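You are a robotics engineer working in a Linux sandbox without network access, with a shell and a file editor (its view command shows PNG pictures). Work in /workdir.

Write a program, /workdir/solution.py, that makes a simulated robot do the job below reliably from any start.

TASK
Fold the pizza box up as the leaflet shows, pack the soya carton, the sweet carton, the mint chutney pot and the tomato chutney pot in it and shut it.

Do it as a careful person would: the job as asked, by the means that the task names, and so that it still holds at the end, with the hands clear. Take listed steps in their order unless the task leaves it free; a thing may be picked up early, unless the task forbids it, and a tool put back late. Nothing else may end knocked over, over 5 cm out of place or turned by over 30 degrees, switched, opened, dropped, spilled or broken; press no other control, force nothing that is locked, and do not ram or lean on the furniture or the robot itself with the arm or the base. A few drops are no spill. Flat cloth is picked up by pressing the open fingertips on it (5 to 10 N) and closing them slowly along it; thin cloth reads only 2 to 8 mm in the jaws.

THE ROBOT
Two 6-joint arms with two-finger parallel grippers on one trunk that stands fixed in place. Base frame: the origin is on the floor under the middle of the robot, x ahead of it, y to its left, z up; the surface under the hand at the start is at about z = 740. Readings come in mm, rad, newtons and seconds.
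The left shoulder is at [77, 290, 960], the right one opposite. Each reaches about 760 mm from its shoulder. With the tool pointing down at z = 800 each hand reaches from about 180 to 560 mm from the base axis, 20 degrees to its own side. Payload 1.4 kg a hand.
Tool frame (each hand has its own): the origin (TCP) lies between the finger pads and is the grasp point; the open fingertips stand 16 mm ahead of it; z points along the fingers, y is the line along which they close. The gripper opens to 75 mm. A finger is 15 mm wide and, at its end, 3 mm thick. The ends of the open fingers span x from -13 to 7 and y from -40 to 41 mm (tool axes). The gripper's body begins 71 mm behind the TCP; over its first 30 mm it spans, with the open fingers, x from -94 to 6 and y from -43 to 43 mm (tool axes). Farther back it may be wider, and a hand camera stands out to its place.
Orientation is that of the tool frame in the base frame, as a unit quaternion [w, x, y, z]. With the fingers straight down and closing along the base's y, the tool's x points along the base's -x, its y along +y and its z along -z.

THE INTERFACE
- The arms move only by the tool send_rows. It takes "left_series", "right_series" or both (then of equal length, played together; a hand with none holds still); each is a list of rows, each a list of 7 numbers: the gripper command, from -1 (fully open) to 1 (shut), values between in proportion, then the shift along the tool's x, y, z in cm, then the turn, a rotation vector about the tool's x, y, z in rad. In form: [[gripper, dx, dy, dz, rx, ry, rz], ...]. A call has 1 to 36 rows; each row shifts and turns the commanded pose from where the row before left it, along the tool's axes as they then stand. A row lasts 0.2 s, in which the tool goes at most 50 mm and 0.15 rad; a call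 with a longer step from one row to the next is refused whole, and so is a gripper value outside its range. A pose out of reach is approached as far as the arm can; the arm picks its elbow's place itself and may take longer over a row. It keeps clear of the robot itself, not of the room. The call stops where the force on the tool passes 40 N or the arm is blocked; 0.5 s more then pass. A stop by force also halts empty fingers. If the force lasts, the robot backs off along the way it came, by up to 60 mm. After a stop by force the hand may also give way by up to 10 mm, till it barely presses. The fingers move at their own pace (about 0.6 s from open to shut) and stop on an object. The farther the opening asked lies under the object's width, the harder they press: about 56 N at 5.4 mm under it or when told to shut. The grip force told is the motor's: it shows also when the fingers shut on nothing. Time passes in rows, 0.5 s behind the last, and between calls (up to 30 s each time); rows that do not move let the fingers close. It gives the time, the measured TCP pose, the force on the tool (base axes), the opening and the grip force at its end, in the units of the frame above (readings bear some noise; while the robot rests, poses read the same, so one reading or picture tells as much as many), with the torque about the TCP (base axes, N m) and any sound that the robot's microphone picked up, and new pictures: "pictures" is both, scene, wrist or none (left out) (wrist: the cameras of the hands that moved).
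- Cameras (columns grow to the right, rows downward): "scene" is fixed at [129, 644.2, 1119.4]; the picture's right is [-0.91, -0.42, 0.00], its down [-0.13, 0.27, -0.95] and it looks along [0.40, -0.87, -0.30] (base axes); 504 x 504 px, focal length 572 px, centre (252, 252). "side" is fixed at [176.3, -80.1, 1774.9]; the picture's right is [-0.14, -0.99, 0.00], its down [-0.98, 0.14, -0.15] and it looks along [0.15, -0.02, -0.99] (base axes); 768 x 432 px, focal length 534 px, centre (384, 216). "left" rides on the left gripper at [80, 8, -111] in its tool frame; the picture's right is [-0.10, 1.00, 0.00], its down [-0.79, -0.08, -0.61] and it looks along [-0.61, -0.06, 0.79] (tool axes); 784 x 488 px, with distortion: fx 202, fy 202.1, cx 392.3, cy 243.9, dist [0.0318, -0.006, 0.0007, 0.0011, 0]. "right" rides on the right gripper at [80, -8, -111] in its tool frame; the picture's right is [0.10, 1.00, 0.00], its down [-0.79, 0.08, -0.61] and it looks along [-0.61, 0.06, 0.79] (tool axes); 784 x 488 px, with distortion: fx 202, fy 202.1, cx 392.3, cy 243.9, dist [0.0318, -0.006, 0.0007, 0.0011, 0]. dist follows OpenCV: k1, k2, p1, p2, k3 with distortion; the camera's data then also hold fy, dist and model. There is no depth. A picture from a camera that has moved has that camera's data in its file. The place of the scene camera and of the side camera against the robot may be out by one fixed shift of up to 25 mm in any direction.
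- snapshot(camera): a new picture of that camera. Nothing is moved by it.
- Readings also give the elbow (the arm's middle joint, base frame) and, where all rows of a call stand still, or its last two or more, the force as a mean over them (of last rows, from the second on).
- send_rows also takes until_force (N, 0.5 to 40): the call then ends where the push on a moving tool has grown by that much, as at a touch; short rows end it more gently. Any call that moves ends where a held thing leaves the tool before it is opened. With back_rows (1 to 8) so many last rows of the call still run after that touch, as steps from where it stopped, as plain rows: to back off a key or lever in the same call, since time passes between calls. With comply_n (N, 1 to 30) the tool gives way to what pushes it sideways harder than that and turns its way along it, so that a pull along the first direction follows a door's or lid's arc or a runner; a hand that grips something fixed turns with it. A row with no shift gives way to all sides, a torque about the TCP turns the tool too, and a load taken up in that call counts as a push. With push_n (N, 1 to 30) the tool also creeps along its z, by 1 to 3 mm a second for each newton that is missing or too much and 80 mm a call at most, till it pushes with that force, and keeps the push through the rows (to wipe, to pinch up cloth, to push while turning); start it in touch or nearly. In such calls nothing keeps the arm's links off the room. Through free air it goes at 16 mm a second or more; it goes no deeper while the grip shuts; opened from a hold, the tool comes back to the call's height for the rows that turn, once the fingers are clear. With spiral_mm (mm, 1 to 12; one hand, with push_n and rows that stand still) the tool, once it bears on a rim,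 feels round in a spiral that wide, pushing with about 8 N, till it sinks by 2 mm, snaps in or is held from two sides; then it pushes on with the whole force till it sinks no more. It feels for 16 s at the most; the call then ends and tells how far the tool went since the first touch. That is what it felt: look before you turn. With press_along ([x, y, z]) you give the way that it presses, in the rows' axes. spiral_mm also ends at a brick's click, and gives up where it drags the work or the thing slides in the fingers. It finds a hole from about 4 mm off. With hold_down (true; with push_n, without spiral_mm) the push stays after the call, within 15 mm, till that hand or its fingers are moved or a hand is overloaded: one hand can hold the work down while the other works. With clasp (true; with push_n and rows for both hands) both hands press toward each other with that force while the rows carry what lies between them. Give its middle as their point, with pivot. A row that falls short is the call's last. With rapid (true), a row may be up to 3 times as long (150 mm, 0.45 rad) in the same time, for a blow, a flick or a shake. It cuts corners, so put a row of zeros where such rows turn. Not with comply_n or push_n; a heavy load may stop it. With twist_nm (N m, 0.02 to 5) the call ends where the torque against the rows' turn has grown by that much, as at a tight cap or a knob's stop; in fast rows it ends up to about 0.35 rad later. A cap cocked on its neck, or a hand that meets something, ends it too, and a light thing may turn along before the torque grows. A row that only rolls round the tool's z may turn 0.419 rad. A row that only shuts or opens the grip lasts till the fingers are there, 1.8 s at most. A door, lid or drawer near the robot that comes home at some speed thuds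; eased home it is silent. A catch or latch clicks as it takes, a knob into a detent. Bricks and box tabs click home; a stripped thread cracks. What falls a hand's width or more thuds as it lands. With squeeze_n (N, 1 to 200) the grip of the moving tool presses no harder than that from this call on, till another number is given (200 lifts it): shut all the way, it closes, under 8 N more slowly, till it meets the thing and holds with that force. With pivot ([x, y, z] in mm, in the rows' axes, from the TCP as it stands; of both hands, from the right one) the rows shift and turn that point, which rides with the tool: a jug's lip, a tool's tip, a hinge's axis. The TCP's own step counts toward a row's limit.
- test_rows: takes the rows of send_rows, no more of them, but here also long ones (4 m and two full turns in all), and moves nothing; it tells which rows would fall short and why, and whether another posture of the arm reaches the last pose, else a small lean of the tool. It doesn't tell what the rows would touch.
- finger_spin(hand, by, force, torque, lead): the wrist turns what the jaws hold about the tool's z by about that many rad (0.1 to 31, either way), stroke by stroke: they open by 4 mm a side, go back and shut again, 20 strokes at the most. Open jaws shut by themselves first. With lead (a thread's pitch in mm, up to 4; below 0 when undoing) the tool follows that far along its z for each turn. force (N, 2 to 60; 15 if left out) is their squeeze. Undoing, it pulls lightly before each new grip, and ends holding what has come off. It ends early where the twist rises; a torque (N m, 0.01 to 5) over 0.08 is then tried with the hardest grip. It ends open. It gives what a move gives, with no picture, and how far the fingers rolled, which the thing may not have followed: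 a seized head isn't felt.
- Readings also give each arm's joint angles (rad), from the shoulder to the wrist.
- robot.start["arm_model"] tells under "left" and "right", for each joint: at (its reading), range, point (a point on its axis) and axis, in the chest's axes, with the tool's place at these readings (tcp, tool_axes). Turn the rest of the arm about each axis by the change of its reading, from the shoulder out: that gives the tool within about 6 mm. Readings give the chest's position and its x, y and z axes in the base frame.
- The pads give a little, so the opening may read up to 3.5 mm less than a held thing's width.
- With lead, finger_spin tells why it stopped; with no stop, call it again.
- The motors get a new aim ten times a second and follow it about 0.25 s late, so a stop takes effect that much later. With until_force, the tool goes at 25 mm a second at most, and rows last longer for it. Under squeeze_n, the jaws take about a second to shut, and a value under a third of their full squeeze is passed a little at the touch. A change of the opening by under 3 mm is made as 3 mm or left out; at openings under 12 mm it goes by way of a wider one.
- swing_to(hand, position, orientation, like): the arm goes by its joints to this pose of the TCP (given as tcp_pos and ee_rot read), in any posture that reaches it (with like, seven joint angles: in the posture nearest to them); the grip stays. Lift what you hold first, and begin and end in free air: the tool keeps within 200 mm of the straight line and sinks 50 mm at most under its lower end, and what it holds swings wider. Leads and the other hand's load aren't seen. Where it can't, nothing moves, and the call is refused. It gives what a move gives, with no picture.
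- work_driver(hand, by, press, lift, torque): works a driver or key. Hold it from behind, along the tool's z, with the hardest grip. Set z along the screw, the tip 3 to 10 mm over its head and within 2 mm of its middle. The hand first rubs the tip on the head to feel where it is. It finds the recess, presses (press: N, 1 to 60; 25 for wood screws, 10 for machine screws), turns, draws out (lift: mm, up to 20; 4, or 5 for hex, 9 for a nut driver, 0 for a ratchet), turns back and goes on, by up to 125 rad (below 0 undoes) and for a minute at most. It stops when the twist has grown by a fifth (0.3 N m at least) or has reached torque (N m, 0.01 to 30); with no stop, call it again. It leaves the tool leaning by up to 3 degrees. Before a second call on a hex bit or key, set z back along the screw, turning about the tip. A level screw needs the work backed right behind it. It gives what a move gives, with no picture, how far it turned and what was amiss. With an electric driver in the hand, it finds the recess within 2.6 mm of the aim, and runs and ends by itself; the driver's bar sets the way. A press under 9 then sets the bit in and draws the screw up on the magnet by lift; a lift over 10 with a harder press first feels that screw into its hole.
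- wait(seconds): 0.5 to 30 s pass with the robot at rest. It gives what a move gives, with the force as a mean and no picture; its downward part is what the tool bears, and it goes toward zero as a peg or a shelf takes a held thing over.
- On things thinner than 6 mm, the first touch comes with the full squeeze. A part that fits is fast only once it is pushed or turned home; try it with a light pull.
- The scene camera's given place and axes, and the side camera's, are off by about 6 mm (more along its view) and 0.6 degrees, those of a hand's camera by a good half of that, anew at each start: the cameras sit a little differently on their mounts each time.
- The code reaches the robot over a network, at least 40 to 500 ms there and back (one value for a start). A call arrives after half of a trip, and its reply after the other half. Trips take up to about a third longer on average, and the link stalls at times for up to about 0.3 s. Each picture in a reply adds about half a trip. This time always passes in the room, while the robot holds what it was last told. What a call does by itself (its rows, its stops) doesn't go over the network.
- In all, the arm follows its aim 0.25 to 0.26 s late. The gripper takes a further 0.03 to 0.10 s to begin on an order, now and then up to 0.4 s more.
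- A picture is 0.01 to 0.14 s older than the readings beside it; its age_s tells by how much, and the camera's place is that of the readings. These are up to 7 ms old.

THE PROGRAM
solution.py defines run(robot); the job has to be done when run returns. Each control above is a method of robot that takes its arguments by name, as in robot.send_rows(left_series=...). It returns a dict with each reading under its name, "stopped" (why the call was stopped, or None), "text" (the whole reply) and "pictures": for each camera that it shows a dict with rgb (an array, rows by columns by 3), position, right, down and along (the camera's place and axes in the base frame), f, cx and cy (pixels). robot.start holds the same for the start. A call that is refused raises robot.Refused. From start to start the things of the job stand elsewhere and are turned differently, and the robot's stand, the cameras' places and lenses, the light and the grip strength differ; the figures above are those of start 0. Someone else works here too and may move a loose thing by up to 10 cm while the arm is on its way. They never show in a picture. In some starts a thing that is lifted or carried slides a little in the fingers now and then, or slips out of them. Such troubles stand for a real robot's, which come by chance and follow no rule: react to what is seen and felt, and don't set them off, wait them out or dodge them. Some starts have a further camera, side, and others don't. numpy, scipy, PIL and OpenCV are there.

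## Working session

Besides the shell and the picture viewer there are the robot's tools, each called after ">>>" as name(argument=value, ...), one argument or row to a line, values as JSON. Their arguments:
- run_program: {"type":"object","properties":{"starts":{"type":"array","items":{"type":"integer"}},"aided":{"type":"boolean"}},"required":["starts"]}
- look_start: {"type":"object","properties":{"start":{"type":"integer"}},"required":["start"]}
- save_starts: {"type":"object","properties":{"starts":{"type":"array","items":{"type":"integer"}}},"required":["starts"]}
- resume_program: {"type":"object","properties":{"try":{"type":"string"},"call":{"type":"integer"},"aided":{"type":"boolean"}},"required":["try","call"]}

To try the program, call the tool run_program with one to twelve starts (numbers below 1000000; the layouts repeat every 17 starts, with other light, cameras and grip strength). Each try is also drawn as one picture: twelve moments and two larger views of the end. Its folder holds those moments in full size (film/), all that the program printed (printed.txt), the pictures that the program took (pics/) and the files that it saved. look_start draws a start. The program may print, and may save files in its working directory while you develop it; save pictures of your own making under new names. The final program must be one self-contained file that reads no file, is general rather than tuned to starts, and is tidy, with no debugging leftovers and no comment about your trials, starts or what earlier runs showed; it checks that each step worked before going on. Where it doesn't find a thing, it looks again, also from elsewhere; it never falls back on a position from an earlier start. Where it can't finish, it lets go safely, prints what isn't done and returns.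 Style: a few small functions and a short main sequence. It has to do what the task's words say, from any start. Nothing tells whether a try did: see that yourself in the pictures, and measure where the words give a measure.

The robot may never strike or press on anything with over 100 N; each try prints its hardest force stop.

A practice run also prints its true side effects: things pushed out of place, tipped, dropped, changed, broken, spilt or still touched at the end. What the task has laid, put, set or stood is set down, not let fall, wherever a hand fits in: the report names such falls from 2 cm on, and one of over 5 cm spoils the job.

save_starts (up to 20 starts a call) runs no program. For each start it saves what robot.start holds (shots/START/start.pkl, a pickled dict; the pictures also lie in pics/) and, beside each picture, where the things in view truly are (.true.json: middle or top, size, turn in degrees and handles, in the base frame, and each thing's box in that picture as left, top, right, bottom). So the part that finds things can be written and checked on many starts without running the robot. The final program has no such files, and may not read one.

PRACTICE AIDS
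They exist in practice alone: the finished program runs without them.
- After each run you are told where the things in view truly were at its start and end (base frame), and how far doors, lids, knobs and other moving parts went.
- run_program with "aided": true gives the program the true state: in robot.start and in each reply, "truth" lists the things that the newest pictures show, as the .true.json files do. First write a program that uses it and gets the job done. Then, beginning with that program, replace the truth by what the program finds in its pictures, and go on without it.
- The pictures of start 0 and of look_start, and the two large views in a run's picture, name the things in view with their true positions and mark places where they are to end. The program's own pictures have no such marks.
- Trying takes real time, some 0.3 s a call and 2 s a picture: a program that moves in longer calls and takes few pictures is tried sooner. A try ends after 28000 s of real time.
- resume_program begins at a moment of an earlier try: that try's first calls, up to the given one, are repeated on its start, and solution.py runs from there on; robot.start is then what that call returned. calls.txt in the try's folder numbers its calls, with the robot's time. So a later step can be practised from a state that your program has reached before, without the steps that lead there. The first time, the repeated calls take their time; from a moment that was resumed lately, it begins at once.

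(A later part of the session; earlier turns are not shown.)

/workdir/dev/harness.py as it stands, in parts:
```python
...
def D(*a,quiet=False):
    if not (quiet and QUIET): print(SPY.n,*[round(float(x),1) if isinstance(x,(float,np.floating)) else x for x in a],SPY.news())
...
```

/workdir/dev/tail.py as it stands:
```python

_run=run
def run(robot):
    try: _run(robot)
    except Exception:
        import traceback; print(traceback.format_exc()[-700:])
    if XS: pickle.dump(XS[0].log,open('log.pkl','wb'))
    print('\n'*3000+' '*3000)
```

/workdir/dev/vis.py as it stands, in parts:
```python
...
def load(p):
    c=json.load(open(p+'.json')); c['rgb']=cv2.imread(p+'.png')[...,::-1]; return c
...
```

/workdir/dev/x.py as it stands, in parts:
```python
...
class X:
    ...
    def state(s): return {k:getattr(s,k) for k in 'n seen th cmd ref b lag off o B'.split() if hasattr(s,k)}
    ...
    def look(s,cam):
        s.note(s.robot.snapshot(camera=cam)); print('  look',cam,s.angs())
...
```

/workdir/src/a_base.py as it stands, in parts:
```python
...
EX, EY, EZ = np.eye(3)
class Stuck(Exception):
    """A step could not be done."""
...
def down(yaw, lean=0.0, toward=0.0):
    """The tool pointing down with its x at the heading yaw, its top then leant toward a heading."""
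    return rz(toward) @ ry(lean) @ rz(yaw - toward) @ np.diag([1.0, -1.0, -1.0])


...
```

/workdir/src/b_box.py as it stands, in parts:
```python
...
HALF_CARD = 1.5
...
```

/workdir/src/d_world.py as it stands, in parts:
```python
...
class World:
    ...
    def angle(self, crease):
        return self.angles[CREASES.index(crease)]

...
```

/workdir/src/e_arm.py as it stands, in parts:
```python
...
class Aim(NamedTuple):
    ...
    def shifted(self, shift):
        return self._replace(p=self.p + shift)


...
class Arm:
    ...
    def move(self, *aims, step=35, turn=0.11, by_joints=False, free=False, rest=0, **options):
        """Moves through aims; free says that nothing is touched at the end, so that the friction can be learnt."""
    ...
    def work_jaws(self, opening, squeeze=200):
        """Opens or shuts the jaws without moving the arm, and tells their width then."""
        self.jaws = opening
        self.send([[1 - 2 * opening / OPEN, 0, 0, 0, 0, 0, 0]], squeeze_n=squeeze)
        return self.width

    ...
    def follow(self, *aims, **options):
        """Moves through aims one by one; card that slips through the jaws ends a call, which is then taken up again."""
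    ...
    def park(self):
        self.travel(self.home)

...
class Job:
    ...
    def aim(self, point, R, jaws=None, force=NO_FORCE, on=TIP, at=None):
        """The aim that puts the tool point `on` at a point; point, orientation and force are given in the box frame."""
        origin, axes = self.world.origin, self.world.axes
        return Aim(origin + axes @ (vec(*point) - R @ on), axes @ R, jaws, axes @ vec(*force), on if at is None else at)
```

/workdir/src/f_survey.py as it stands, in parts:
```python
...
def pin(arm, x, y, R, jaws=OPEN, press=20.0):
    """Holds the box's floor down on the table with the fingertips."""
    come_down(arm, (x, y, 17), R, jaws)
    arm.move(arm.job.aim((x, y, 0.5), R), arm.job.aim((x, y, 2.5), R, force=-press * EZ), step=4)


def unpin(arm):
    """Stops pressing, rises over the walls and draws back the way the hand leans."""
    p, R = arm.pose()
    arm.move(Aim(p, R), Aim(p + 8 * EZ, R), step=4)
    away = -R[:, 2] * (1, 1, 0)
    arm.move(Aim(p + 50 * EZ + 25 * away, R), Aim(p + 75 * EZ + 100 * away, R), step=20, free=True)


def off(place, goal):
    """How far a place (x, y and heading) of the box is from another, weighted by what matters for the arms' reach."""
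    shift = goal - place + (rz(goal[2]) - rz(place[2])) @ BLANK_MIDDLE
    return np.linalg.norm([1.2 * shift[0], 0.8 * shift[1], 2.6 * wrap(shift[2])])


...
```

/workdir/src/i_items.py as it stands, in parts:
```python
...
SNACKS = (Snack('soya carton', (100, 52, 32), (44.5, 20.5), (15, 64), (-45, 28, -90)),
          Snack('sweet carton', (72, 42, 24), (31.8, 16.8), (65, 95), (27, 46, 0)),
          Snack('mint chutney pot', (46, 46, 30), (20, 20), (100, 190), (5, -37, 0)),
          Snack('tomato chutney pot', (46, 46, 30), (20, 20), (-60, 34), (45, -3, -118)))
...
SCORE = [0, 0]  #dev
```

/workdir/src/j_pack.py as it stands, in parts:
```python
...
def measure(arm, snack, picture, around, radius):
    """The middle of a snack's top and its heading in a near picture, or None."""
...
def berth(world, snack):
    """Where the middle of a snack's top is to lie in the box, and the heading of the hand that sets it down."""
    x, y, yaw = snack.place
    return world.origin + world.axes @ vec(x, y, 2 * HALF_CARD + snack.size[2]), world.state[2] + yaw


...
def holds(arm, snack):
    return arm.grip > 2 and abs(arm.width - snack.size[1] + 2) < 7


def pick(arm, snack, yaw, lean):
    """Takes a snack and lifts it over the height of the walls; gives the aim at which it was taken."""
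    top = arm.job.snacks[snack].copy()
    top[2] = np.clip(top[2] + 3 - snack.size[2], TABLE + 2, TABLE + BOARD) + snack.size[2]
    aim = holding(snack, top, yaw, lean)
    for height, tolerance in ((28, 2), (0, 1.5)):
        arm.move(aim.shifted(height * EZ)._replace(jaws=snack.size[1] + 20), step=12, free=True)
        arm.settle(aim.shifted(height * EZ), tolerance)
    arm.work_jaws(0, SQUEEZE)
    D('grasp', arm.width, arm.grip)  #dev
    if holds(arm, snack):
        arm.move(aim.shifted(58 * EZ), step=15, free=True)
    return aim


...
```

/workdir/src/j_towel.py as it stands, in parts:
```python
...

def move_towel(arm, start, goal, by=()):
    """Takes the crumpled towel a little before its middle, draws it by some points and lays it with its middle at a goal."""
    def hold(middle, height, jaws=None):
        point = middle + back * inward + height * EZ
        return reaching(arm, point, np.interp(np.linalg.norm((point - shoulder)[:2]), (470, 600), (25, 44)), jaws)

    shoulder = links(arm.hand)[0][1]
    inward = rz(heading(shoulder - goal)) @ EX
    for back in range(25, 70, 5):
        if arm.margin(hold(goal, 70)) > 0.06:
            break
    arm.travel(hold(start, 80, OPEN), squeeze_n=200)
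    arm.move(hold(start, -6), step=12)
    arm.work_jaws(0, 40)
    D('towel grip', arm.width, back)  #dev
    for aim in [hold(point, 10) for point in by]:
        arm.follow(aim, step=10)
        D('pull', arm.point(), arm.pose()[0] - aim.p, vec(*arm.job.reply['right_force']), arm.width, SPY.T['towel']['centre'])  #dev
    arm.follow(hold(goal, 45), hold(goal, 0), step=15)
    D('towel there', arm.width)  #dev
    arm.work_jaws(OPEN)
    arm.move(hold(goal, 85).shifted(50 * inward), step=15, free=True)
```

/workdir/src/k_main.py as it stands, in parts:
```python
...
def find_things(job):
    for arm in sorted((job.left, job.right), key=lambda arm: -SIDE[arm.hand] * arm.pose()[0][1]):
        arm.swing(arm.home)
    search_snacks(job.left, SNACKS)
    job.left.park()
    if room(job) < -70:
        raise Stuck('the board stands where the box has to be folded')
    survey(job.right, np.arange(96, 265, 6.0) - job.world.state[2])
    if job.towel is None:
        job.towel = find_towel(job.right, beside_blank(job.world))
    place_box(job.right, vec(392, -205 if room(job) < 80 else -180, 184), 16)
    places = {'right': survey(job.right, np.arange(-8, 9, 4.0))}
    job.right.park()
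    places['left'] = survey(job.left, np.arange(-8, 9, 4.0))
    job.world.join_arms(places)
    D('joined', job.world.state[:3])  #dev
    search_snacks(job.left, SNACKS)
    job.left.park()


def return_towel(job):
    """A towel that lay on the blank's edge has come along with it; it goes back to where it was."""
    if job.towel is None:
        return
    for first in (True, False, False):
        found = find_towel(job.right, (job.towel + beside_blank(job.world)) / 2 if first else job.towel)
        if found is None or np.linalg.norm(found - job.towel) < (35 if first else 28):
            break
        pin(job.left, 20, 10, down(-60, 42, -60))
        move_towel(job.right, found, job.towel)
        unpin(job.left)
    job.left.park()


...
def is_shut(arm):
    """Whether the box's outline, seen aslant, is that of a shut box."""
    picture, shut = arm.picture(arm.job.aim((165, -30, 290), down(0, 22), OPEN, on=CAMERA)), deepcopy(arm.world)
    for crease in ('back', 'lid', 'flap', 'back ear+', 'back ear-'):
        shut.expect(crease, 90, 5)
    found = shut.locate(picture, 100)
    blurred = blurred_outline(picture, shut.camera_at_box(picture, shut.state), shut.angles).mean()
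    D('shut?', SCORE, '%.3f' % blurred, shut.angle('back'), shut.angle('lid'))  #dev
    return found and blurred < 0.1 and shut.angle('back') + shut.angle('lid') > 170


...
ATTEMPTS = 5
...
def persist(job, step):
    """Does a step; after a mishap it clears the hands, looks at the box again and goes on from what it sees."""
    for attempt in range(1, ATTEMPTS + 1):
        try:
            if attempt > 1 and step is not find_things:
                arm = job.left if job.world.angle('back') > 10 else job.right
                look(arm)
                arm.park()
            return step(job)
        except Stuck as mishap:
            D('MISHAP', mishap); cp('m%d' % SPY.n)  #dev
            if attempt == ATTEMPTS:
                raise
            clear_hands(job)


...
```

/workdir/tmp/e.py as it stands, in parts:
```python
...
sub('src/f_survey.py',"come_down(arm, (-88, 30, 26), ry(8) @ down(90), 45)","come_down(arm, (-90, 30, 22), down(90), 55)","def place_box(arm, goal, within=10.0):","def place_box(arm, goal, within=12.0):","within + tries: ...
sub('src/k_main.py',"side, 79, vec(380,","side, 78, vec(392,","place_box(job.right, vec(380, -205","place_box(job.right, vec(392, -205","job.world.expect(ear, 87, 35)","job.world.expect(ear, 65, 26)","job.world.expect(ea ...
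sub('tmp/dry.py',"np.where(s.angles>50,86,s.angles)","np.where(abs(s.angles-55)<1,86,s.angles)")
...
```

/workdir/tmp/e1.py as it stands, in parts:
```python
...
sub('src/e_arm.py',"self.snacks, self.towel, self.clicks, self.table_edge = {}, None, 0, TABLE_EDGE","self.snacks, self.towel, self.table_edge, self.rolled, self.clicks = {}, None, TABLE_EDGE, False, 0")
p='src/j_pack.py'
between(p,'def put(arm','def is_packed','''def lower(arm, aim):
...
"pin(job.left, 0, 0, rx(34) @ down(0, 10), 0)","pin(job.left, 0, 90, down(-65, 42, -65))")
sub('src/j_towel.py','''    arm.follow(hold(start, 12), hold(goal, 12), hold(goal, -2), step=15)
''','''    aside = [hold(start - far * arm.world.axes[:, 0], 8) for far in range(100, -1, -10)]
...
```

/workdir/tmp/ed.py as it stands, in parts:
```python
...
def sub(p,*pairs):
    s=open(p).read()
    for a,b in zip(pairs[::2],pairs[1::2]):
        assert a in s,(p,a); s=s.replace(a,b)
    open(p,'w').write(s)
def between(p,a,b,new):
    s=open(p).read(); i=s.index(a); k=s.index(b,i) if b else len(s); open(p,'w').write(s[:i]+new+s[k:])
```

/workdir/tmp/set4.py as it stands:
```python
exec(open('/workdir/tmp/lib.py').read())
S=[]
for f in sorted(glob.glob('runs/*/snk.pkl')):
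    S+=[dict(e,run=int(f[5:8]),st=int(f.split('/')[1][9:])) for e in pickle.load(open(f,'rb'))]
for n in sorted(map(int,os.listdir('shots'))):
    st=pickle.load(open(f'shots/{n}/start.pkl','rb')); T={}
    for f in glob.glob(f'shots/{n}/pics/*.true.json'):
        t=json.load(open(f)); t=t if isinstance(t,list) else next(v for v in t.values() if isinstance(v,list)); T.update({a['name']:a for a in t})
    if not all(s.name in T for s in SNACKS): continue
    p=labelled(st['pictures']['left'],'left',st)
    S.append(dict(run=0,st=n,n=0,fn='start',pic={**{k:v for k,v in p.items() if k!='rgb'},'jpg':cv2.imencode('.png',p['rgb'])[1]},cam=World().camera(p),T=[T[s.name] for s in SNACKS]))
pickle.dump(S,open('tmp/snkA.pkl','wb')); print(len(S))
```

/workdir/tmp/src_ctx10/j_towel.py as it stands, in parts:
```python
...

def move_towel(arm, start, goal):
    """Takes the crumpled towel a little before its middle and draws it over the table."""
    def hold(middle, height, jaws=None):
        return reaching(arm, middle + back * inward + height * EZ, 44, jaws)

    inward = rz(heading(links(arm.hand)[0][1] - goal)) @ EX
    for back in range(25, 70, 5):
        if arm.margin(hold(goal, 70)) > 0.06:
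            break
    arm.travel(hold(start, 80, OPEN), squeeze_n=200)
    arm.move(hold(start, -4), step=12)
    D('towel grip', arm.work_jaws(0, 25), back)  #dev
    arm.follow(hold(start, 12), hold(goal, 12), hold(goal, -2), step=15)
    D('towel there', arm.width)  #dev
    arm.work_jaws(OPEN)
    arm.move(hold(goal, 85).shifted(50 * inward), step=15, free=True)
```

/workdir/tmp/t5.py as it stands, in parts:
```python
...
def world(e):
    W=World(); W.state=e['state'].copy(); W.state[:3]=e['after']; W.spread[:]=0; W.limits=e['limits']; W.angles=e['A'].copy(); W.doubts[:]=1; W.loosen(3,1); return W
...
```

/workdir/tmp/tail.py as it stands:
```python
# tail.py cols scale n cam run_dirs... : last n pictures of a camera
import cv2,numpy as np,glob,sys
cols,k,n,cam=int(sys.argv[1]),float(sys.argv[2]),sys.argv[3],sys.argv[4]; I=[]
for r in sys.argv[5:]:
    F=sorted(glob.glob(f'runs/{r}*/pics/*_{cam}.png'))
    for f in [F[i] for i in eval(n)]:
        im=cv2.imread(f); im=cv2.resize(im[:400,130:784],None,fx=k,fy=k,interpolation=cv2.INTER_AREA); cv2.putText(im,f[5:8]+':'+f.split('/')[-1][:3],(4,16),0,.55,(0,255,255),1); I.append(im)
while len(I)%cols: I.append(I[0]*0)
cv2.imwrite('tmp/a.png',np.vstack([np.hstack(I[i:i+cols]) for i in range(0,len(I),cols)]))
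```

>>> resume_program(
  try="084_start8",
  call=385,
  aided=true,
)

```text
start 8: the program ran to its end; ended at 894 s after 42 calls; force stops 0; side effects: checked towel was pushed out of place; snack box lid is still touched; snack box flap is still touched; checked towel is still touched; picture: runs/110_start8/film.png
truly, at the start (base frame, mm): pizza box middle [426.0, -42.0, 742.0], turned -135.0 degrees; soya carton middle [509.0, 363.0, 764.0], turned -18.0 degrees; pizza box inside top [427.0, -44.0, 743.0], turned -135.0 degrees; sweet carton middle [534.0, 438.0, 760.0], turned -18.0 degrees; mint chutney pot middle [461.0, 218.0, 763.0], turned -19.0 degrees; tomato chutney pot middle [484.0, 289.0, 763.0], turned -18.0 degrees; pizza box right front ear middle [264.0, -39.0, 742.0], turned to 0.0 degrees (shut 90.0, open 0.0); pizza box front wall middle [343.0, 40.0, 742.0], turned to 0.0 degrees (shut 90.0, open 0.0); pizza box wall top middle [323.0, 60.0, 742.0], turned to 0.0 degrees (shut 90.0, open 0.0); pizza box inner wall middle [303.0, 80.0, 742.0], turned to 0.0 degrees (shut 90.0, open 0.0); pizza box right side middle [347.0, -122.0, 741.0], turned to 0.0 degrees (shut 90.0, open 0.0); pizza box left front ear middle [421.0, 119.0, 742.0], turned to 0.0 degrees (shut 90.0, open 0.0); pizza box left side middle [504.0, 37.0, 742.0], turned to -0.0 degrees (shut 90.0, open 0.0); pizza box right back ear middle [429.0, -203.0, 742.0], turned to 0.1 degrees (shut 90.0, open 0.0); snack board middle [497.0, 327.0, 744.0], turned -18.0 degrees; pizza box back wall middle [508.0, -125.0, 742.0], turned to 0.1 degrees (shut 90.0, open 0.0)
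truly, at the end (base frame, mm): pizza box middle [365.0, 37.0, 760.0], turned 180.0 degrees; soya carton middle [509.0, 363.0, 764.0], turned -18.0 degrees; pizza box inside top [365.0, 36.0, 762.0], turned 180.0 degrees; sweet carton middle [534.0, 438.0, 760.0], turned -18.0 degrees; mint chutney pot middle [461.0, 218.0, 763.0], turned -19.0 degrees; tomato chutney pot middle [484.0, 289.0, 763.0], turned -18.0 degrees; pizza box lid flap middle [364.0, -289.0, 747.0], turned to 0.9 degrees (shut 90.0, open 0.0); pizza box lid middle [364.0, -185.0, 772.0], turned to -30.6 degrees (shut 90.0, open 0.0); towel middle [472.0, -327.0, 808.0], its own corners [[457.0, -357.0, 741.0], [458.0, -380.0, 741.0], [447.0, -371.0, 894.0], [493.0, -339.0, 762.0]], 16% lying open; pizza box left lid wing middle [466.0, -189.0, 772.0], turned to 1.2 degrees (shut 90.0, open 0.0); pizza box right lid wing middle [263.0, -188.0, 770.0], turned to 0.3 degrees (shut 90.0, open 0.0); pizza box back wall middle [365.0, -77.0, 785.0], turned to 5.8 degrees (shut 90.0, open 0.0); pizza box left back ear middle [423.0, -47.0, 802.0], turned to 86.4 degrees (shut 90.0, open 0.0); pizza box right back ear middle [306.0, -48.0, 802.0], turned to 82.7 degrees (shut 90.0, open 0.0); pizza box left side middle [452.0, 41.0, 785.0], turned to 89.5 degrees (shut 90.0, open 0.0); pizza box right side middle [278.0, 42.0, 784.0], turned to 89.1 degrees (shut 90.0, open 0.0)
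truly, parts that move: pizza box right front ear turns from 90 (shut) to 0 (open) degrees: 0 at the start, 0 to 89.6 on the way, 89.6 at the end; pizza box front wall turns from 90 (shut) to 0 (open) degrees: 0 at the start, 0 to 89.4 on the way, 89.4 at the end; pizza box wall top turns from 90 (shut) to 0 (open) degrees: 0 at the start, 0 to 89.4 on the way, 89.4 at the end; pizza box inner wall turns from 90 (shut) to 0 (open) degrees: 0 at the start, 0 to 89.8 on the way, 89.8 at the end; pizza box right side turns from 90 (shut) to 0 (open) degrees: 0 at the start, 0 to 89.2 on the way, 89.1 at the end; pizza box left front ear turns from 90 (shut) to 0 (open) degrees: 0 at the start, 0 to 89.6 on the way, 89.6 at the end; pizza box left side turns from 90 (shut) to 0 (open) degrees: -0 at the start, -0 to 89.6 on the way, 89.5 at the end; pizza box right back ear turns from 90 (shut) to 0 (open) degrees: 0.1 at the start, 0.1 to 82.7 on the way, 82.7 at the end
```

```bash
cd /workdir && ./pt 110; python3 tmp/tail.py 2 1 "[3,-1]" right 110
```

```text
393 look 238/242 [339.9 43.5 181.1] side-=90 box(353,43,1,182,0)
395 towel [497.7 -322.9 760] 3133 [505.0, -318.0, 754.0] 
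416 grip [-155.7 384.5 6] 4.1 back=6 lid=-33 be-=86 flap=16 box(355,39,18,182,11)
418 pull 0 120 [5 -1 -1] [-0 0 21] [-36 339 12] 4.1 
419 pull 0 140 [2 0 -2] [-0 1 22] [-35 339 12] 3.8 
420 pull 0 151 [-4 2 -6] [-1 1 22] [-36 339 12] 3.8 
421 pull 3 163 [-6 4 -7] [0 -1 21] [-35 339 12] 3.5 
422 pull 3 175 [2 1 -4] [0 1 22] [-35 339 12] 3.2 
423 pull 3 181 [-9 4 -9] [0 0 22] [-35 339 12] 2.3 
424 pull 6 187 [-7 4 -11] [0 1 22] [-35 340 14] 2.3 lid=-32 flap=11 box(360,38,18,181,11)
425 pull 9 195 [-4 5 -12] [0 1 21] [-36 343 18] 2.3 lid=-31 flap=1 box(365,37,19,180,11)
425 quit 
427 fin 
427 end t=893 
```

```bash
cd /workdir && ls shots/26/pics shots/9/pics; python3 - <<'EOF'
import json,glob,cv2,numpy as np
seen={}
for s in (9,26):
  for f in glob.glob(f'/workdir/shots/{s}/pics/*.true.json'):
    d=json.load(open(f)); d=d if isinstance(d,list) else d.get('things',d)
    for t in d:
        if 'pizza box ' not in t['name']: seen[t['name']]={k:v for k,v in t.items() if k in('centre','size','yaw')}
for k,v in seen.items(): print(k,v)
I=[cv2.imread(f) for s in (9,) for f in sorted(glob.glob(f'/workdir/shots/{s}/pics/*.png'))]
I=[cv2.copyMakeBorder(i,0,504-i.shape[0],0,784-i.shape[1],0) for i in I]
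while len(I)<4: I.append(I[0]*0)
cv2.imwrite('/workdir/tmp/a.png',np.vstack([np.hstack(I[:2]),np.hstack(I[2:4])]))
EOF
cat tmp/dry.py
```

```text
shots/26/pics:
000_left.json
000_left.png
000_left.true.json
000_right.json
000_right.png
000_right.true.json
000_scene.json
000_scene.png
000_scene.true.json
000_side.json
000_side.png
000_side.true.json

shots/9/pics:
000_left.json
000_left.png
000_left.true.json
000_right.json
000_right.png
000_right.true.json
000_scene.json
000_scene.png
000_scene.true.json
000_side.json
000_side.png
000_side.true.json
pizza box {'centre': [274.0, -312.0, 741.0], 'size': [173.0, 183.0, 3.0], 'yaw': 139.0}
soya carton {'centre': [467.0, -66.0, 764.0], 'size': [100.0, 52.0, 32.0], 'yaw': -143.0}
sweet carton {'centre': [515.0, -129.0, 760.0], 'size': [72.0, 42.0, 24.0], 'yaw': -143.0}
mint chutney pot {'centre': [374.0, 56.0, 763.0], 'size': [46.0, 46.0, 30.0], 'yaw': -143.0}
tomato chutney pot {'centre': [420.0, -4.0, 763.0], 'size': [46.0, 46.0, 30.0], 'yaw': -143.0}
towel {'centre': [306.0, -610.0, 763.0]}
exec(open('/workdir/tmp/lay.py').read().split("if __name__")[0])
import inspect,traceback
class Dry:
    Refused=KeyError
    def __init__(s,n):
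        s.start=pickle.load(open(f'shots/{n}/start.pkl','rb')); s.r={k:v for k,v in s.start.items()}; s.n=0; s.t=0
    def put(s,h,p,R): s.r[h+'_tcp_pos']=list(p); s.r[h+'_ee_rot']=list(np.roll(Rotation.from_matrix(R).as_quat(),1))
    def swing_to(s,hand,position,orientation,like): s.r[hand+'_tcp_pos']=position; s.r[hand+'_ee_rot']=orientation; return dict(s.r)
    def snapshot(s,camera): return s.r
    def wait(s,seconds): return dict(s.r)
    def send_rows(s,**k):
        s.n+=1; fr={}; f=sys._getframe()
        while f: fr[f.f_code.co_name]=f; f=f.f_back
        json.dumps(k); s.r['heard']='click' if 'press_tabs' in fr else None
        for h in SIDE:
            if h+'_series' in k:
                a=getattr(J,h); s.t+=.7+.2*len(k[h+'_series']); s.put(h,*forward(h,a.meant+FLEX*a.torques(a.meant,a.force,forward(h,a.meant)[1]@a.at))[:2]); w=(1-k[h+'_series'][-1][0])*37.5
                thing=8.6 if 'lock_front' in fr and h=='left' else fr['pack_snack'].f_locals['snack'].size[1]-1 if 'pack_snack' in fr else 66 if 'lift_edge' in fr else 3
                s.r[h+'_force']=list(-a.force); s.r[h+'_gripper_width']=max(w,thing); s.r[h+'_grip_force']=10*(w<thing)
        return dict(s.r)
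def survey(arm,turns):
    if not arm.world.state[0]: b=T['pizza box']; arm.world.state[:3]=*b['centre'][:2],b['yaw']%360
    return arm.world.state[:3].copy()
World.search=World.read_creases=lambda *a:None
def see(s,*a):
    s.angles=np.where(s.doubts>=20,np.where(abs(s.angles-58)<1,89,s.angles),s.angles); s.doubts[:]=1; return True
World.see=see
def spot(snack,pic,cam,around,r):
    t=T[snack.name]; return vec(*t['centre'][:2],t['foot_top_z'][1],t['yaw']%180) if r>100 else None if r>50 and np.abs(J.snacks[snack][:2]-around[:2]).max()>9 else vec(*around[:3],J.world.state[2]+snack.place[2])
towel_middle=lambda p,c,a:beside_blank(J.world) if J.towel is None or np.abs(a-J.towel).max()>1 else a
class SPY: T={}
fit_top=lambda s,p,c,f:f
def D(tag,*a,**k):
    if tag=='shove': J.nxt=a[-1]
    if tag=='shoved': J.world.state[:3]=J.nxt
if os.path.exists('tmp/dry_more.py'): exec(open('tmp/dry_more.py').read())
for n in map(int,sys.argv[1:]):
    T=truth(n); R=Dry(n); J=Job(R)
    try:
        for what,step in STEPS: step(J); print(R.n,round(R.t),end=' | ')
    except Exception as e: print('EXC',repr(e),[f'{f.name}:{f.lineno}' for f in traceback.extract_tb(e.__traceback__)][1:])
    print(n)
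```

View /workdir/tmp/a.png

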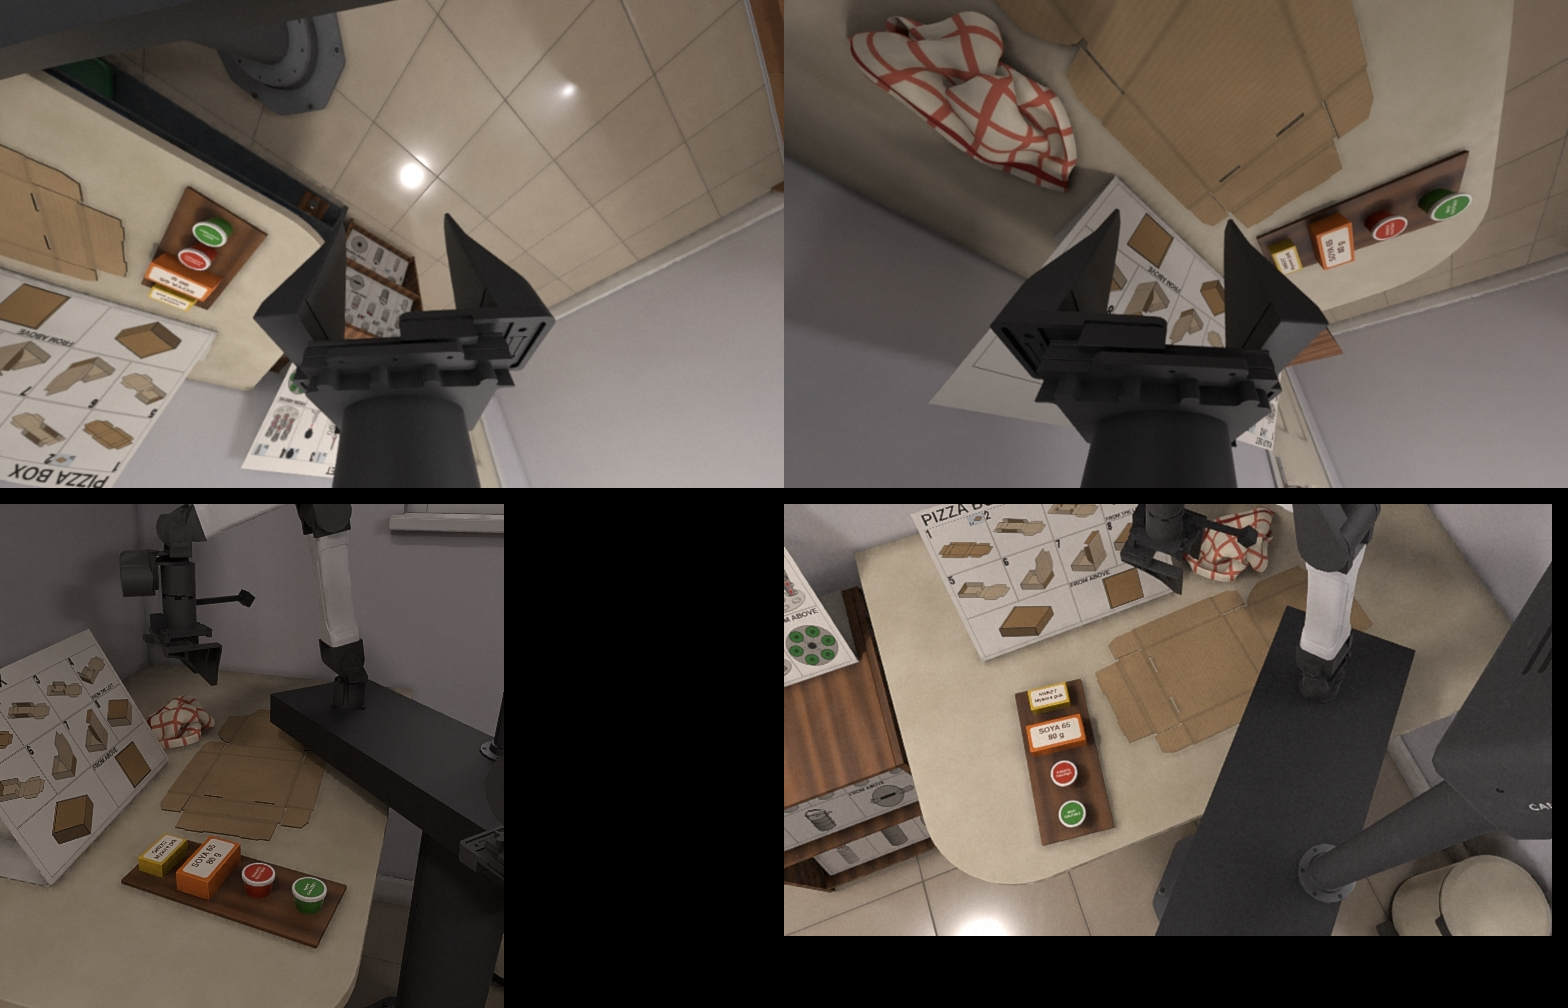

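```bash
cd /workdir && cp -r src tmp/src_ctx14 && cat tmp/ed.py && sed -n 1,62p src/a_base.py && cat build mk brief
```

```text
import os; os.chdir('/workdir')
def sub(p,*pairs):
    s=open(p).read()
    for a,b in zip(pairs[::2],pairs[1::2]):
        assert a in s,(p,a); s=s.replace(a,b)
    open(p,'w').write(s)
def between(p,a,b,new):
    s=open(p).read(); i=s.index(a); k=s.index(b,i) if b else len(s); open(p,'w').write(s[:i]+new+s[k:])
"""Folds the pizza box as its leaflet shows, packs the two cartons and the two pots in it and shuts it.

Lengths are in mm, forces in N; angles are in degrees, except for joint angles and rotation vectors.
The box frame lies on the table under the middle of the box's floor: y points to the lid, z up.
"""
from copy import deepcopy
from typing import NamedTuple

import cv2
import numpy as np
from scipy.optimize import least_squares, minimize
from scipy.spatial.transform import Rotation

TABLE = 740.0
EX, EY, EZ = np.eye(3)


class Stuck(Exception):
    """A step could not be done."""


class Stopped(Stuck):
    """The robot ended a move early."""


def vec(*values):
    return np.array(values, float)


def spin(rotvec):
    return cv2.Rodrigues(np.array(rotvec, float))[0]


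def rotvec_of(R):
    return Rotation.from_matrix(R).as_rotvec()


def rx(degrees):
    return spin(np.radians(degrees) * EX)


def ry(degrees):
    return spin(np.radians(degrees) * EY)


def rz(degrees):
    return spin(np.radians(degrees) * EZ)


def sincos(degrees):
    return np.sin(np.radians(degrees)), np.cos(np.radians(degrees))


def wrap(degrees):
    return (degrees + 180) % 360 - 180


def heading(direction):
    return np.degrees(np.arctan2(direction[1], direction[0]))


def down(yaw, lean=0.0, toward=0.0):
#!/usr/bin/env python3
import glob,os,re,sys
os.chdir('/workdir')
parts=[''.join(l for l in open(f) if not l.rstrip().endswith('#dev')).strip('\n') for f in sorted(glob.glob('src/[a-z]_*.py'))]
s=re.sub(r'\n{4,}','\n\n\n','\n\n\n'.join(parts))+'\n'; out=sys.argv[1] if sys.argv[1:] else 'solution.py'
compile(s,out,'exec'); open(out,'w').write(s); print(out,s.count('\n'),'lines; longest',max(map(len,s.split('\n'))))
for n in re.findall(r'^\s*(?:def|class) (\w+)|^([A-Z_]+) =',s,re.M):
    n=n[0] or n[1]
    if len(re.findall(r'\b'+n+r'\b',s))<2 and n not in('run','__init__'): print('unused',n)
print(set(re.findall(r'\b(?:D\(|SCORE|NEW\b|SPY|trace\b|check_hands|cp\(|true_item)',s)))
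#!/usr/bin/env python3
# mk exp [run:checkpoint:start ...]
import sys,pickle,glob,os
os.chdir('/workdir'); st=[]
for a in sys.argv[2:]:
    run,name,start=(a.split(':')+[''])[:3]
    d=glob.glob(f'runs/{int(run):03d}_start'+(start or '*'))[0]; n,s=pickle.load(open(d+'/cps.pkl','rb'))[name]; print(d[5:],n); st.append(s)
src=''.join(open(f).read() for f in sorted(glob.glob('src/[a-z]_*.py')))
open('solution.py','w').write(src+f'\nSTATE={st!r}\n'+''.join(open(f'dev/{n}.py').read() for n in ['coll','harness',sys.argv[1]]))
compile(open('solution.py').read(),'solution.py','exec')
#!/bin/bash
cd /workdir; for d in runs/$(printf %03d $1)_*; do echo -n "${d#runs/}: "; grep -E 'MISHAP|EXC|===|shut\?|##|With the|way home' $d/printed.txt | grep -v 'heard\|left the tool' | sed -E 's/^([0-9]+) === ([0-9]).*/\1=\2/; s/ +/ /g' | cut -c1-90 | tr '\n' '|'; echo; done
```

```bash
cd /workdir && python3 - <<'EOF'
exec(open('tmp/ed.py').read())
sub('src/a_base.py','''def vec(*values):''','''class Hopeless(Stuck):
    """Trying the step again would not help."""


def vec(*values):''')
sub('src/j_towel.py','''def move_towel(arm, start, goal, by=()):
    """Takes the crumpled towel a little before its middle, draws it by some points and lays it with its middle at a goal."""''',
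'''def move_towel(arm, start, goal):
    """Takes the crumpled towel a little before its middle and lays it with its middle at a goal."""''',
'hold(start, -6)','hold(start, -13)')
between('src/j_towel.py',"    for aim in [hold(point, 10)","    arm.follow(hold(goal, 45)","")
sub('src/k_main.py','''        pin(job.left, 20, 10, down(-60, 42, -60))
        move_towel(job.right, found, job.towel)
        unpin(job.left)
    job.left.park()
''','''        place = job.world.state[:3].copy()
        move_towel(job.right, found, job.towel)
        look(job.right)
        if off(job.world.state[:3], place) > 50:
            raise Hopeless('the towel is caught on the blank')
''','''(35 if first else 28):
            break''','''(35 if first else 28):
            return''',
"raise Stuck('the board stands","raise Hopeless('the board stands",
"if attempt == ATTEMPTS:","if attempt == ATTEMPTS or isinstance(mishap, Hopeless):",
'''"""Whether the box's outline, seen aslant, is that of a shut box."""''','''"""Whether the box's outline, seen aslant, is that of a shut box, and no snack shows."""''',
'''    D('shut?', SCORE, '%.3f' % blurred, shut.angle('back'), shut.angle('lid'))  #dev
    return found and blurred''','''    D('shut?', SCORE, '%.3f' % blurred, shut.angle('back'), shut.angle('lid'))  #dev
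    hidden = all(measure(arm, snack, picture, berth(shut, snack)[0], 30) is None for snack in SNACKS)
    return found and hidden and blurred''')
sub('src/j_pack.py','''    if holds(arm, snack):
        arm.move(aim.shifted(58 * EZ), step=15, free=True)
    return aim''','''    if arm.width > snack.size[1] + HALF_CARD:
        arm.work_jaws(snack.size[1] + 12)
    if holds(arm, snack):
        arm.move(aim.shifted(58 * EZ), step=15, free=True)
    return aim''','''"""Takes a snack and lifts it over the height of the walls; gives the aim at which it was taken."""''',
'''"""Takes a snack and, unless a wall is in the jaws with it, lifts it over the walls; gives the aim at which it was taken."""''')
EOF
python3 tmp/set4.py 2>&1 | tail -3; python3 tmp/t3.py 0 1 2 3 2>&1 | tail -30 | cut -c1-260
```

```text
158
soya carton 72
 weakest true 0.34/0.28(99:17:525 put 232) 0.58/0.34(97:17:9 near 195) 0.58/0.25(0:4:0 start 359) 0.63/0.24(0:21:0 start 372) 0.77/0.40(97:24:4 search 275) 0.78/0.40(99:24:4 find_t 275) 0.81/0.32(97:24:8 near 177) 0.81/0.38(97:24:9 near 191) 0.81/0.22(97:24:3 
 strongest false 0.89/0.42(99:24:744 approa 163) 0.94/0.42(99:21:501 approa 197) 0.84/0.42(99:24:814 approa 149) 0.90/0.42(99:24:536 approa 199) 0.90/0.42(99:24:779 approa 167)
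 true pct [80.7 89.1 92.6 94. ] wrong 0
sweet carton 77
 weakest true 0.01/0.03(99:24:864 is_pac 319) 0.01/0.06(99:24:873 is_pac 326) 0.01/0.03(99:24:880 is_pac 328) 0.05/0.06(99:24:865 approa 206) 0.06/0.04(99:24:850 approa 209) 0.06/0.07(99:24:827 put 231) 0.07/0.10(99:24:847 approa 248) 0.23/0.07(0:4:0 start 387
 strongest false 0.95/0.25(99:21:558 put 204) 0.77/0.25(97:24:7 search 373) 0.86/0.25(99:22:492 approa 487) 0.94/0.23(99:21:573 is_pac 310) 0.62/0.20(97:17:8 near 196)
 true pct [24.1 69.9 87.  92.1] wrong 0
mint chutney pot 87
 weakest true 0.12/0.04(0:3:0 start 485) 0.16/0.11(97:24:9 near 294) 0.39/0.02(0:21:0 start 388) 0.40/0.03(97:17:9 near 297) 0.50/0.01(0:4:0 start 368) 0.56/0.00(0:15:0 start 307) 0.59/0.00(0:36:0 start 342) 0.59/0.01(0:32:0 start 461) 0.62/0.00(0:34:0 start 3
 strongest false 0.65/0.25(99:24:552 put 311) 0.93/0.20(99:21:525 approa 308) 0.65/0.19(99:24:550 put 287) 0.16/0.11(97:24:9 near 294) 0.90/0.10(99:21:501 approa 256)
 true pct [62.8 73.6 84.1 90.2] wrong 0
tomato chutney pot 83
 weakest true 0.42/0.22(0:21:0 start 373) 0.44/0.06(97:24:3 search 341) 0.44/0.06(99:24:3 find_t 341) 0.48/0.06(0:34:0 start 377) 0.48/0.29(0:17:0 start 345) 0.49/0.09(0:36:0 start 364) 0.53/0.17(0:4:0 start 357) 0.53/0.14(0:20:0 start 315) 0.56/0.09(0:10:0 st
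 strongest false 0.48/0.29(0:17:0 start 345) 0.90/0.27(99:21:38 find_t 303) 0.77/0.26(99:17:47 find_t 313) 0.61/0.24(99:17:3 find_t 310) 0.61/0.24(97:17:3 search 310)
 true pct [56.1 64.6 79.8 90.1] wrong 0
```

```bash
cd /workdir && ./mk all && python3 tmp/dry.py 0 7 2>&1 | tail -3
```

```text
CLAMP {'side+ lift_edge': -17, ' pull_box': -5, 'side- pin': -9, 'side- unpin': -1, ' lower': -1}
WALL side+ lpin 15 | side+ lunpin 16 |  lpress_tabs 5 | wing- lpin 10 | wing- lunpin 11 | wing+ lpin 14 | wing+ lunpin 15 | flap lpin 14 | flap lunpin 15 |  lpin 9 |  lunpin 11
side- lift_edge 23 0.52 | side+ lift_edge 24 0.41 |  sweep_ear 22 0.17 |  lift_front 15 0.25 | wing- lift_edge 15 0.54 | wing+ lift_edge 13 0.58
```

>>> run_program(
  starts=[34,35,36,37,38,39,40,41,44,45,46,47],
  aided=true,
)

```text
start 34: the program ran to its end; ended at 1189 s after 619 calls; force stops 0; side effects: none; picture: runs/111_start34/film.png
truly, at the start (base frame, mm): pizza box middle [365.0, -182.0, 741.0], turned -157.0 degrees; soya carton middle [414.0, 111.0, 764.0], turned -84.0 degrees; pizza box inside top [366.0, -183.0, 743.0], turned -157.0 degrees; sweet carton middle [493.0, 119.0, 760.0], turned -84.0 degrees; mint chutney pot middle [262.0, 96.0, 763.0], turned -84.0 degrees; tomato chutney pot middle [337.0, 103.0, 763.0], turned -84.0 degrees; pizza box front wall middle [320.0, -74.0, 741.0], turned to -0.0 degrees (shut 90.0, open 0.0); pizza box wall top middle [309.0, -48.0, 741.0], turned to 0.0 degrees (shut 90.0, open 0.0); pizza box inner wall middle [299.0, -22.0, 741.0], turned to 0.0 degrees (shut 90.0, open 0.0); pizza box right front ear middle [217.0, -116.0, 742.0], turned to 0.0 degrees (shut 90.0, open 0.0); pizza box right side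 middle [262.0, -225.0, 741.0], turned to 0.0 degrees (shut 90.0, open 0.0); pizza box left front ear middle [423.0, -30.0, 742.0], turned to -0.0 degrees (shut 90.0, open 0.0); pizza box left side middle [468.0, -139.0, 742.0], turned to -0.0 degrees (shut 90.0, open 0.0); snack board middle [377.0, 107.0, 744.0], turned -84.0 degrees; pizza box back wall middle [410.0, -289.0, 742.0], turned to 0.3 degrees (shut 90.0, open 0.0); pizza box right back ear middle [307.0, -332.0, 742.0], turned to 0.0 degrees (shut 90.0, open 0.0)
truly, at the end (base frame, mm): pizza box middle [360.0, -94.0, 741.0], turned -174.0 degrees; soya carton middle [405.0, -112.0, 759.0], turned -84.0 degrees; pizza box inside top [360.0, -96.0, 743.0], turned -174.0 degrees; sweet carton middle [331.0, -143.0, 755.0], turned 6.0 degrees; mint chutney pot middle [350.0, -57.0, 758.0], turned 10.0 degrees; tomato chutney pot middle [316.0, -91.0, 758.0], turned -138.0 degrees; pizza box lid middle [360.0, -99.0, 788.0], turned to 91.7 degrees (shut 90.0, open 0.0); pizza box wall top middle [351.0, -6.0, 792.0], turned to 89.4 degrees (shut 90.0, open 0.0); pizza box right lid wing middle [277.0, -104.0, 769.0], turned to 87.9 degrees (shut 90.0, open 0.0); pizza box right side middle [273.0, -103.0, 767.0], turned to 89.4 degrees (shut 90.0, open 0.0); pizza box right front ear middle [293.0, -12.0, 767.0], turned to 89.6 degrees (shut 90.0, open 0.0); pizza box inner wall middle [351.0, -10.0, 767.0], turned to 89.8 degrees (shut 90.0, open 0.0); pizza box lid flap middle [351.0, -13.0, 764.0], turned to 88.6 degrees (shut 90.0, open 0.0); pizza box front wall middle [350.0, -3.0, 767.0], turned to 89.4 degrees (shut 90.0, open 0.0); pizza box right back ear middle [310.0, -188.0, 767.0], turned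 to 90.0 degrees (shut 90.0, open 0.0); pizza box left front ear middle [408.0, 0.0, 767.0], turned to 89.6 degrees (shut 90.0, open 0.0)
truly, parts that move: pizza box front wall turns from 90 (shut) to 0 (open) degrees: -0 at the start, -0 to 91 on the way, 89.4 at the end; pizza box wall top turns from 90 (shut) to 0 (open) degrees: 0 at the start, 0 to 98.3 on the way, 89.4 at the end; pizza box inner wall turns from 90 (shut) to 0 (open) degrees: 0 at the start, 0 to 109.7 on the way, 89.8 at the end; pizza box right front ear turns from 90 (shut) to 0 (open) degrees: 0 at the start, -4.2 to 159.1 on the way, 89.6 at the end; pizza box right side turns from 90 (shut) to 0 (open) degrees: 0 at the start, 0 to 136.8 on the way, 89.4 at the end; pizza box left front ear turns from 90 (shut) to 0 (open) degrees: -0 at the start, -12.1 to 170.9 on the way, 89.6 at the end; pizza box left side turns from 90 (shut) to 0 (open) degrees: -0 at the start, -0 to 140.6 on the way, 89.4 at the end; pizza box back wall turns from 90 (shut) to 0 (open) degrees: 0.3 at the start, -0.2 to 90.4 on the way, 90.4 at the end

start 35: the program ran to its end; ended at 1100 s after 615 calls; force stops 0; side effects: none; picture: runs/111_start35/film.png
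truly, at the start (base frame, mm): pizza box middle [392.0, -124.0, 741.0], turned -151.0 degrees; soya carton middle [434.0, 197.0, 764.0], turned -94.0 degrees; pizza box inside top [393.0, -125.0, 743.0], turned -151.0 degrees; sweet carton middle [513.0, 192.0, 760.0], turned -94.0 degrees; mint chutney pot middle [281.0, 207.0, 763.0], turned -94.0 degrees; tomato chutney pot middle [356.0, 202.0, 763.0], turned -94.0 degrees; pizza box right front ear middle [238.0, -75.0, 741.0], turned to -0.0 degrees (shut 90.0, open 0.0); pizza box wall top middle [322.0, 3.0, 741.0], turned to 0.0 degrees (shut 90.0, open 0.0); pizza box front wall middle [336.0, -22.0, 741.0], turned to -0.0 degrees (shut 90.0, open 0.0); pizza box inner wall middle [308.0, 27.0, 741.0], turned to 0.0 degrees (shut 90.0, open 0.0); pizza box right side middle [295.0, -178.0, 741.0], turned to -0.0 degrees (shut 90.0, open 0.0); pizza box left front ear middle [433.0, 33.0, 741.0], turned to -0.0 degrees (shut 90.0, open 0.0); pizza box left side middle [490.0, -69.0, 741.0], turned to 0.0 degrees (shut 90.0, open 0.0); pizza box right back ear middle [352.0, -280.0, 741.0], turned to 0.0 degrees (shut 90.0, open 0.0); snack board middle [396.0, 199.0, 744.0], turned -94.0 degrees; pizza box back wall middle [449.0, -226.0, 741.0], turned to -0.0 degrees (shut 90.0, open 0.0)
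truly, at the end (base frame, mm): pizza box middle [369.0, -96.0, 741.0], turned -178.0 degrees; soya carton middle [412.0, -123.0, 759.0], turned -88.0 degrees; pizza box inside top [369.0, -97.0, 743.0], turned -178.0 degrees; sweet carton middle [336.0, -142.0, 755.0], turned 2.0 degrees; mint chutney pot middle [362.0, -61.0, 758.0], turned -6.0 degrees; tomato chutney pot middle [323.0, -91.0, 758.0], turned -150.0 degrees; pizza box lid middle [369.0, -100.0, 788.0], turned to 91.9 degrees (shut 90.0, open 0.0); pizza box wall top middle [366.0, -7.0, 791.0], turned to 90.7 degrees (shut 90.0, open 0.0); pizza box right lid wing middle [286.0, -101.0, 769.0], turned to 87.9 degrees (shut 90.0, open 0.0); pizza box right side middle [282.0, -99.0, 767.0], turned to 89.4 degrees (shut 90.0, open 0.0); pizza box right front ear middle [308.0, -9.0, 767.0], turned to 89.6 degrees (shut 90.0, open 0.0); pizza box inner wall middle [366.0, -11.0, 767.0], turned to 88.5 degrees (shut 90.0, open 0.0); pizza box lid flap middle [366.0, -14.0, 764.0], turned to 88.4 degrees (shut 90.0, open 0.0); pizza box front wall middle [366.0, -4.0, 767.0], turned to 89.4 degrees (shut 90.0, open 0.0); pizza box right back ear middle [314.0, -186.0, 767.0], turned to 89.8 degrees (shut 90.0, open 0.0); pizza box left front ear middle [423.0, -5.0, 767.0], turned to 89.6 degrees (shut 90.0, open 0.0)
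truly, parts that move: pizza box right front ear turns from 90 (shut) to 0 (open) degrees: -0 at the start, -16.7 to 162.3 on the way, 89.6 at the end; pizza box wall top turns from 90 (shut) to 0 (open) degrees: 0 at the start, 0 to 98.3 on the way, 90.7 at the end; pizza box front wall turns from 90 (shut) to 0 (open) degrees: -0 at the start, -0 to 90.8 on the way, 89.4 at the end; pizza box inner wall turns from 90 (shut) to 0 (open) degrees: 0 at the start, 0 to 110.3 on the way, 88.5 at the end; pizza box right side turns from 90 (shut) to 0 (open) degrees: -0 at the start, -0 to 142.4 on the way, 89.4 at the end; pizza box left front ear turns from 90 (shut) to 0 (open) degrees: -0 at the start, -16.5 to 172 on the way, 89.6 at the end; pizza box left side turns from 90 (shut) to 0 (open) degrees: 0 at the start, 0 to 142.4 on the way, 89.4 at the end; pizza box right back ear turns from 90 (shut) to 0 (open) degrees: 0 at the start, -16.7 to 160.1 on the way, 89.8 at the end

start 36: the program ran to its end; ended at 2564 s after 1090 calls; force stops 1, the hardest at 40 N; side effects: none; picture: runs/111_start36/film.png
truly, at the start (base frame, mm): pizza box middle [366.0, 5.0, 741.0], turned 162.0 degrees; soya carton middle [419.0, 304.0, 764.0], turned -80.0 degrees; pizza box inside top [366.0, 3.0, 743.0], turned 162.0 degrees; sweet carton middle [497.0, 318.0, 760.0], turned -80.0 degrees; mint chutney pot middle [268.0, 277.0, 763.0], turned -80.0 degrees; tomato chutney pot middle [342.0, 290.0, 763.0], turned -80.0 degrees; pizza box right side middle [260.0, 39.0, 741.0], turned to 0.0 degrees (shut 90.0, open 0.0); pizza box right back ear middle [224.0, -71.0, 741.0], turned to 0.0 degrees (shut 90.0, open 0.0); pizza box right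 front ear middle [296.0, 151.0, 741.0], turned to -0.0 degrees (shut 90.0, open 0.0); pizza box back wall middle [330.0, -106.0, 741.0], turned to -0.0 degrees (shut 90.0, open 0.0); pizza box front wall middle [402.0, 116.0, 741.0], turned to -0.0 degrees (shut 90.0, open 0.0); snack board middle [382.0, 297.0, 744.0], turned -80.0 degrees; pizza box wall top middle [411.0, 143.0, 741.0], turned to -0.0 degrees (shut 90.0, open 0.0); pizza box inner wall middle [420.0, 170.0, 741.0], turned to 0.0 degrees (shut 90.0, open 0.0); pizza box left side middle [472.0, -30.0, 741.0], turned to 0.0 degrees (shut 90.0, open 0.0); pizza box right lid wing middle [198.0, -184.0, 741.0], turned to 0.0 degrees (shut 90.0, open 0.0)
truly, at the end (base frame, mm): pizza box middle [299.0, -252.0, 741.0], turned -176.0 degrees; soya carton middle [341.0, -273.0, 759.0], turned -87.0 degrees; pizza box inside top [299.0, -254.0, 743.0], turned -176.0 degrees; sweet carton middle [346.0, 342.0, 760.0], turned -77.0 degrees; mint chutney pot middle [268.0, 277.0, 763.0], turned -80.0 degrees; tomato chutney pot middle [327.0, 278.0, 763.0], turned -72.0 degrees; snack board middle [382.0, 297.0, 744.0], turned -80.0 degrees; pizza box right lid wing middle [229.0, -469.0, 816.0], turned to 85.6 degrees (shut 90.0, open 0.0); pizza box lid flap middle [317.0, -543.0, 851.0], turned to 78.4 degrees (shut 90.0, open 0.0); pizza box lid middle [313.0, -468.0, 797.0], turned to -1.1 degrees (shut 90.0, open 0.0); pizza box left lid wing middle [395.0, -459.0, 816.0], turned to 86.7 degrees (shut 90.0, open 0.0); pizza box right back ear middle [246.0, -345.0, 767.0], turned to 88.5 degrees (shut 90.0, open 0.0); pizza box back wall middle [306.0, -367.0, 752.0], turned to 24.5 degrees (shut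 90.0, open 0.0); pizza box left back ear middle [363.0, -338.0, 767.0], turned to 88.2 degrees (shut 90.0, open 0.0); pizza box right side middle [213.0, -258.0, 767.0], turned to 89.7 degrees (shut 90.0, open 0.0); pizza box left side middle [386.0, -247.0, 767.0], turned to 89.7 degrees (shut 90.0, open 0.0)
truly, parts that move: pizza box right side turns from 90 (shut) to 0 (open) degrees: 0 at the start, 0 to 143.4 on the way, 89.7 at the end; pizza box right back ear turns from 90 (shut) to 0 (open) degrees: 0 at the start, -19.2 to 163 on the way, 88.5 at the end; pizza box right front ear turns from 90 (shut) to 0 (open) degrees: -0 at the start, -19.2 to 162.6 on the way, 89.6 at the end; pizza box back wall turns from 90 (shut) to 0 (open) degrees: -0 at the start, -0.6 to 24.6 on the way, 24.5 at the end; pizza box front wall turns from 90 (shut) to 0 (open) degrees: -0 at the start, -0 to 90.9 on the way, 89.4 at the end; pizza box wall top turns from 90 (shut) to 0 (open) degrees: -0 at the start, -0 to 98.5 on the way, 89.8 at the end; pizza box inner wall turns from 90 (shut) to 0 (open) degrees: 0 at the start, 0 to 108.7 on the way, 89.4 at the end; pizza box left side turns from 90 (shut) to 0 (open) degrees: 0 at the start, 0 to 141.9 on the way, 89.7 at the end

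start 37: the program ran to its end; ended at 1237 s after 567 calls; force stops 0; side effects: none; picture: runs/111_start37/film.png
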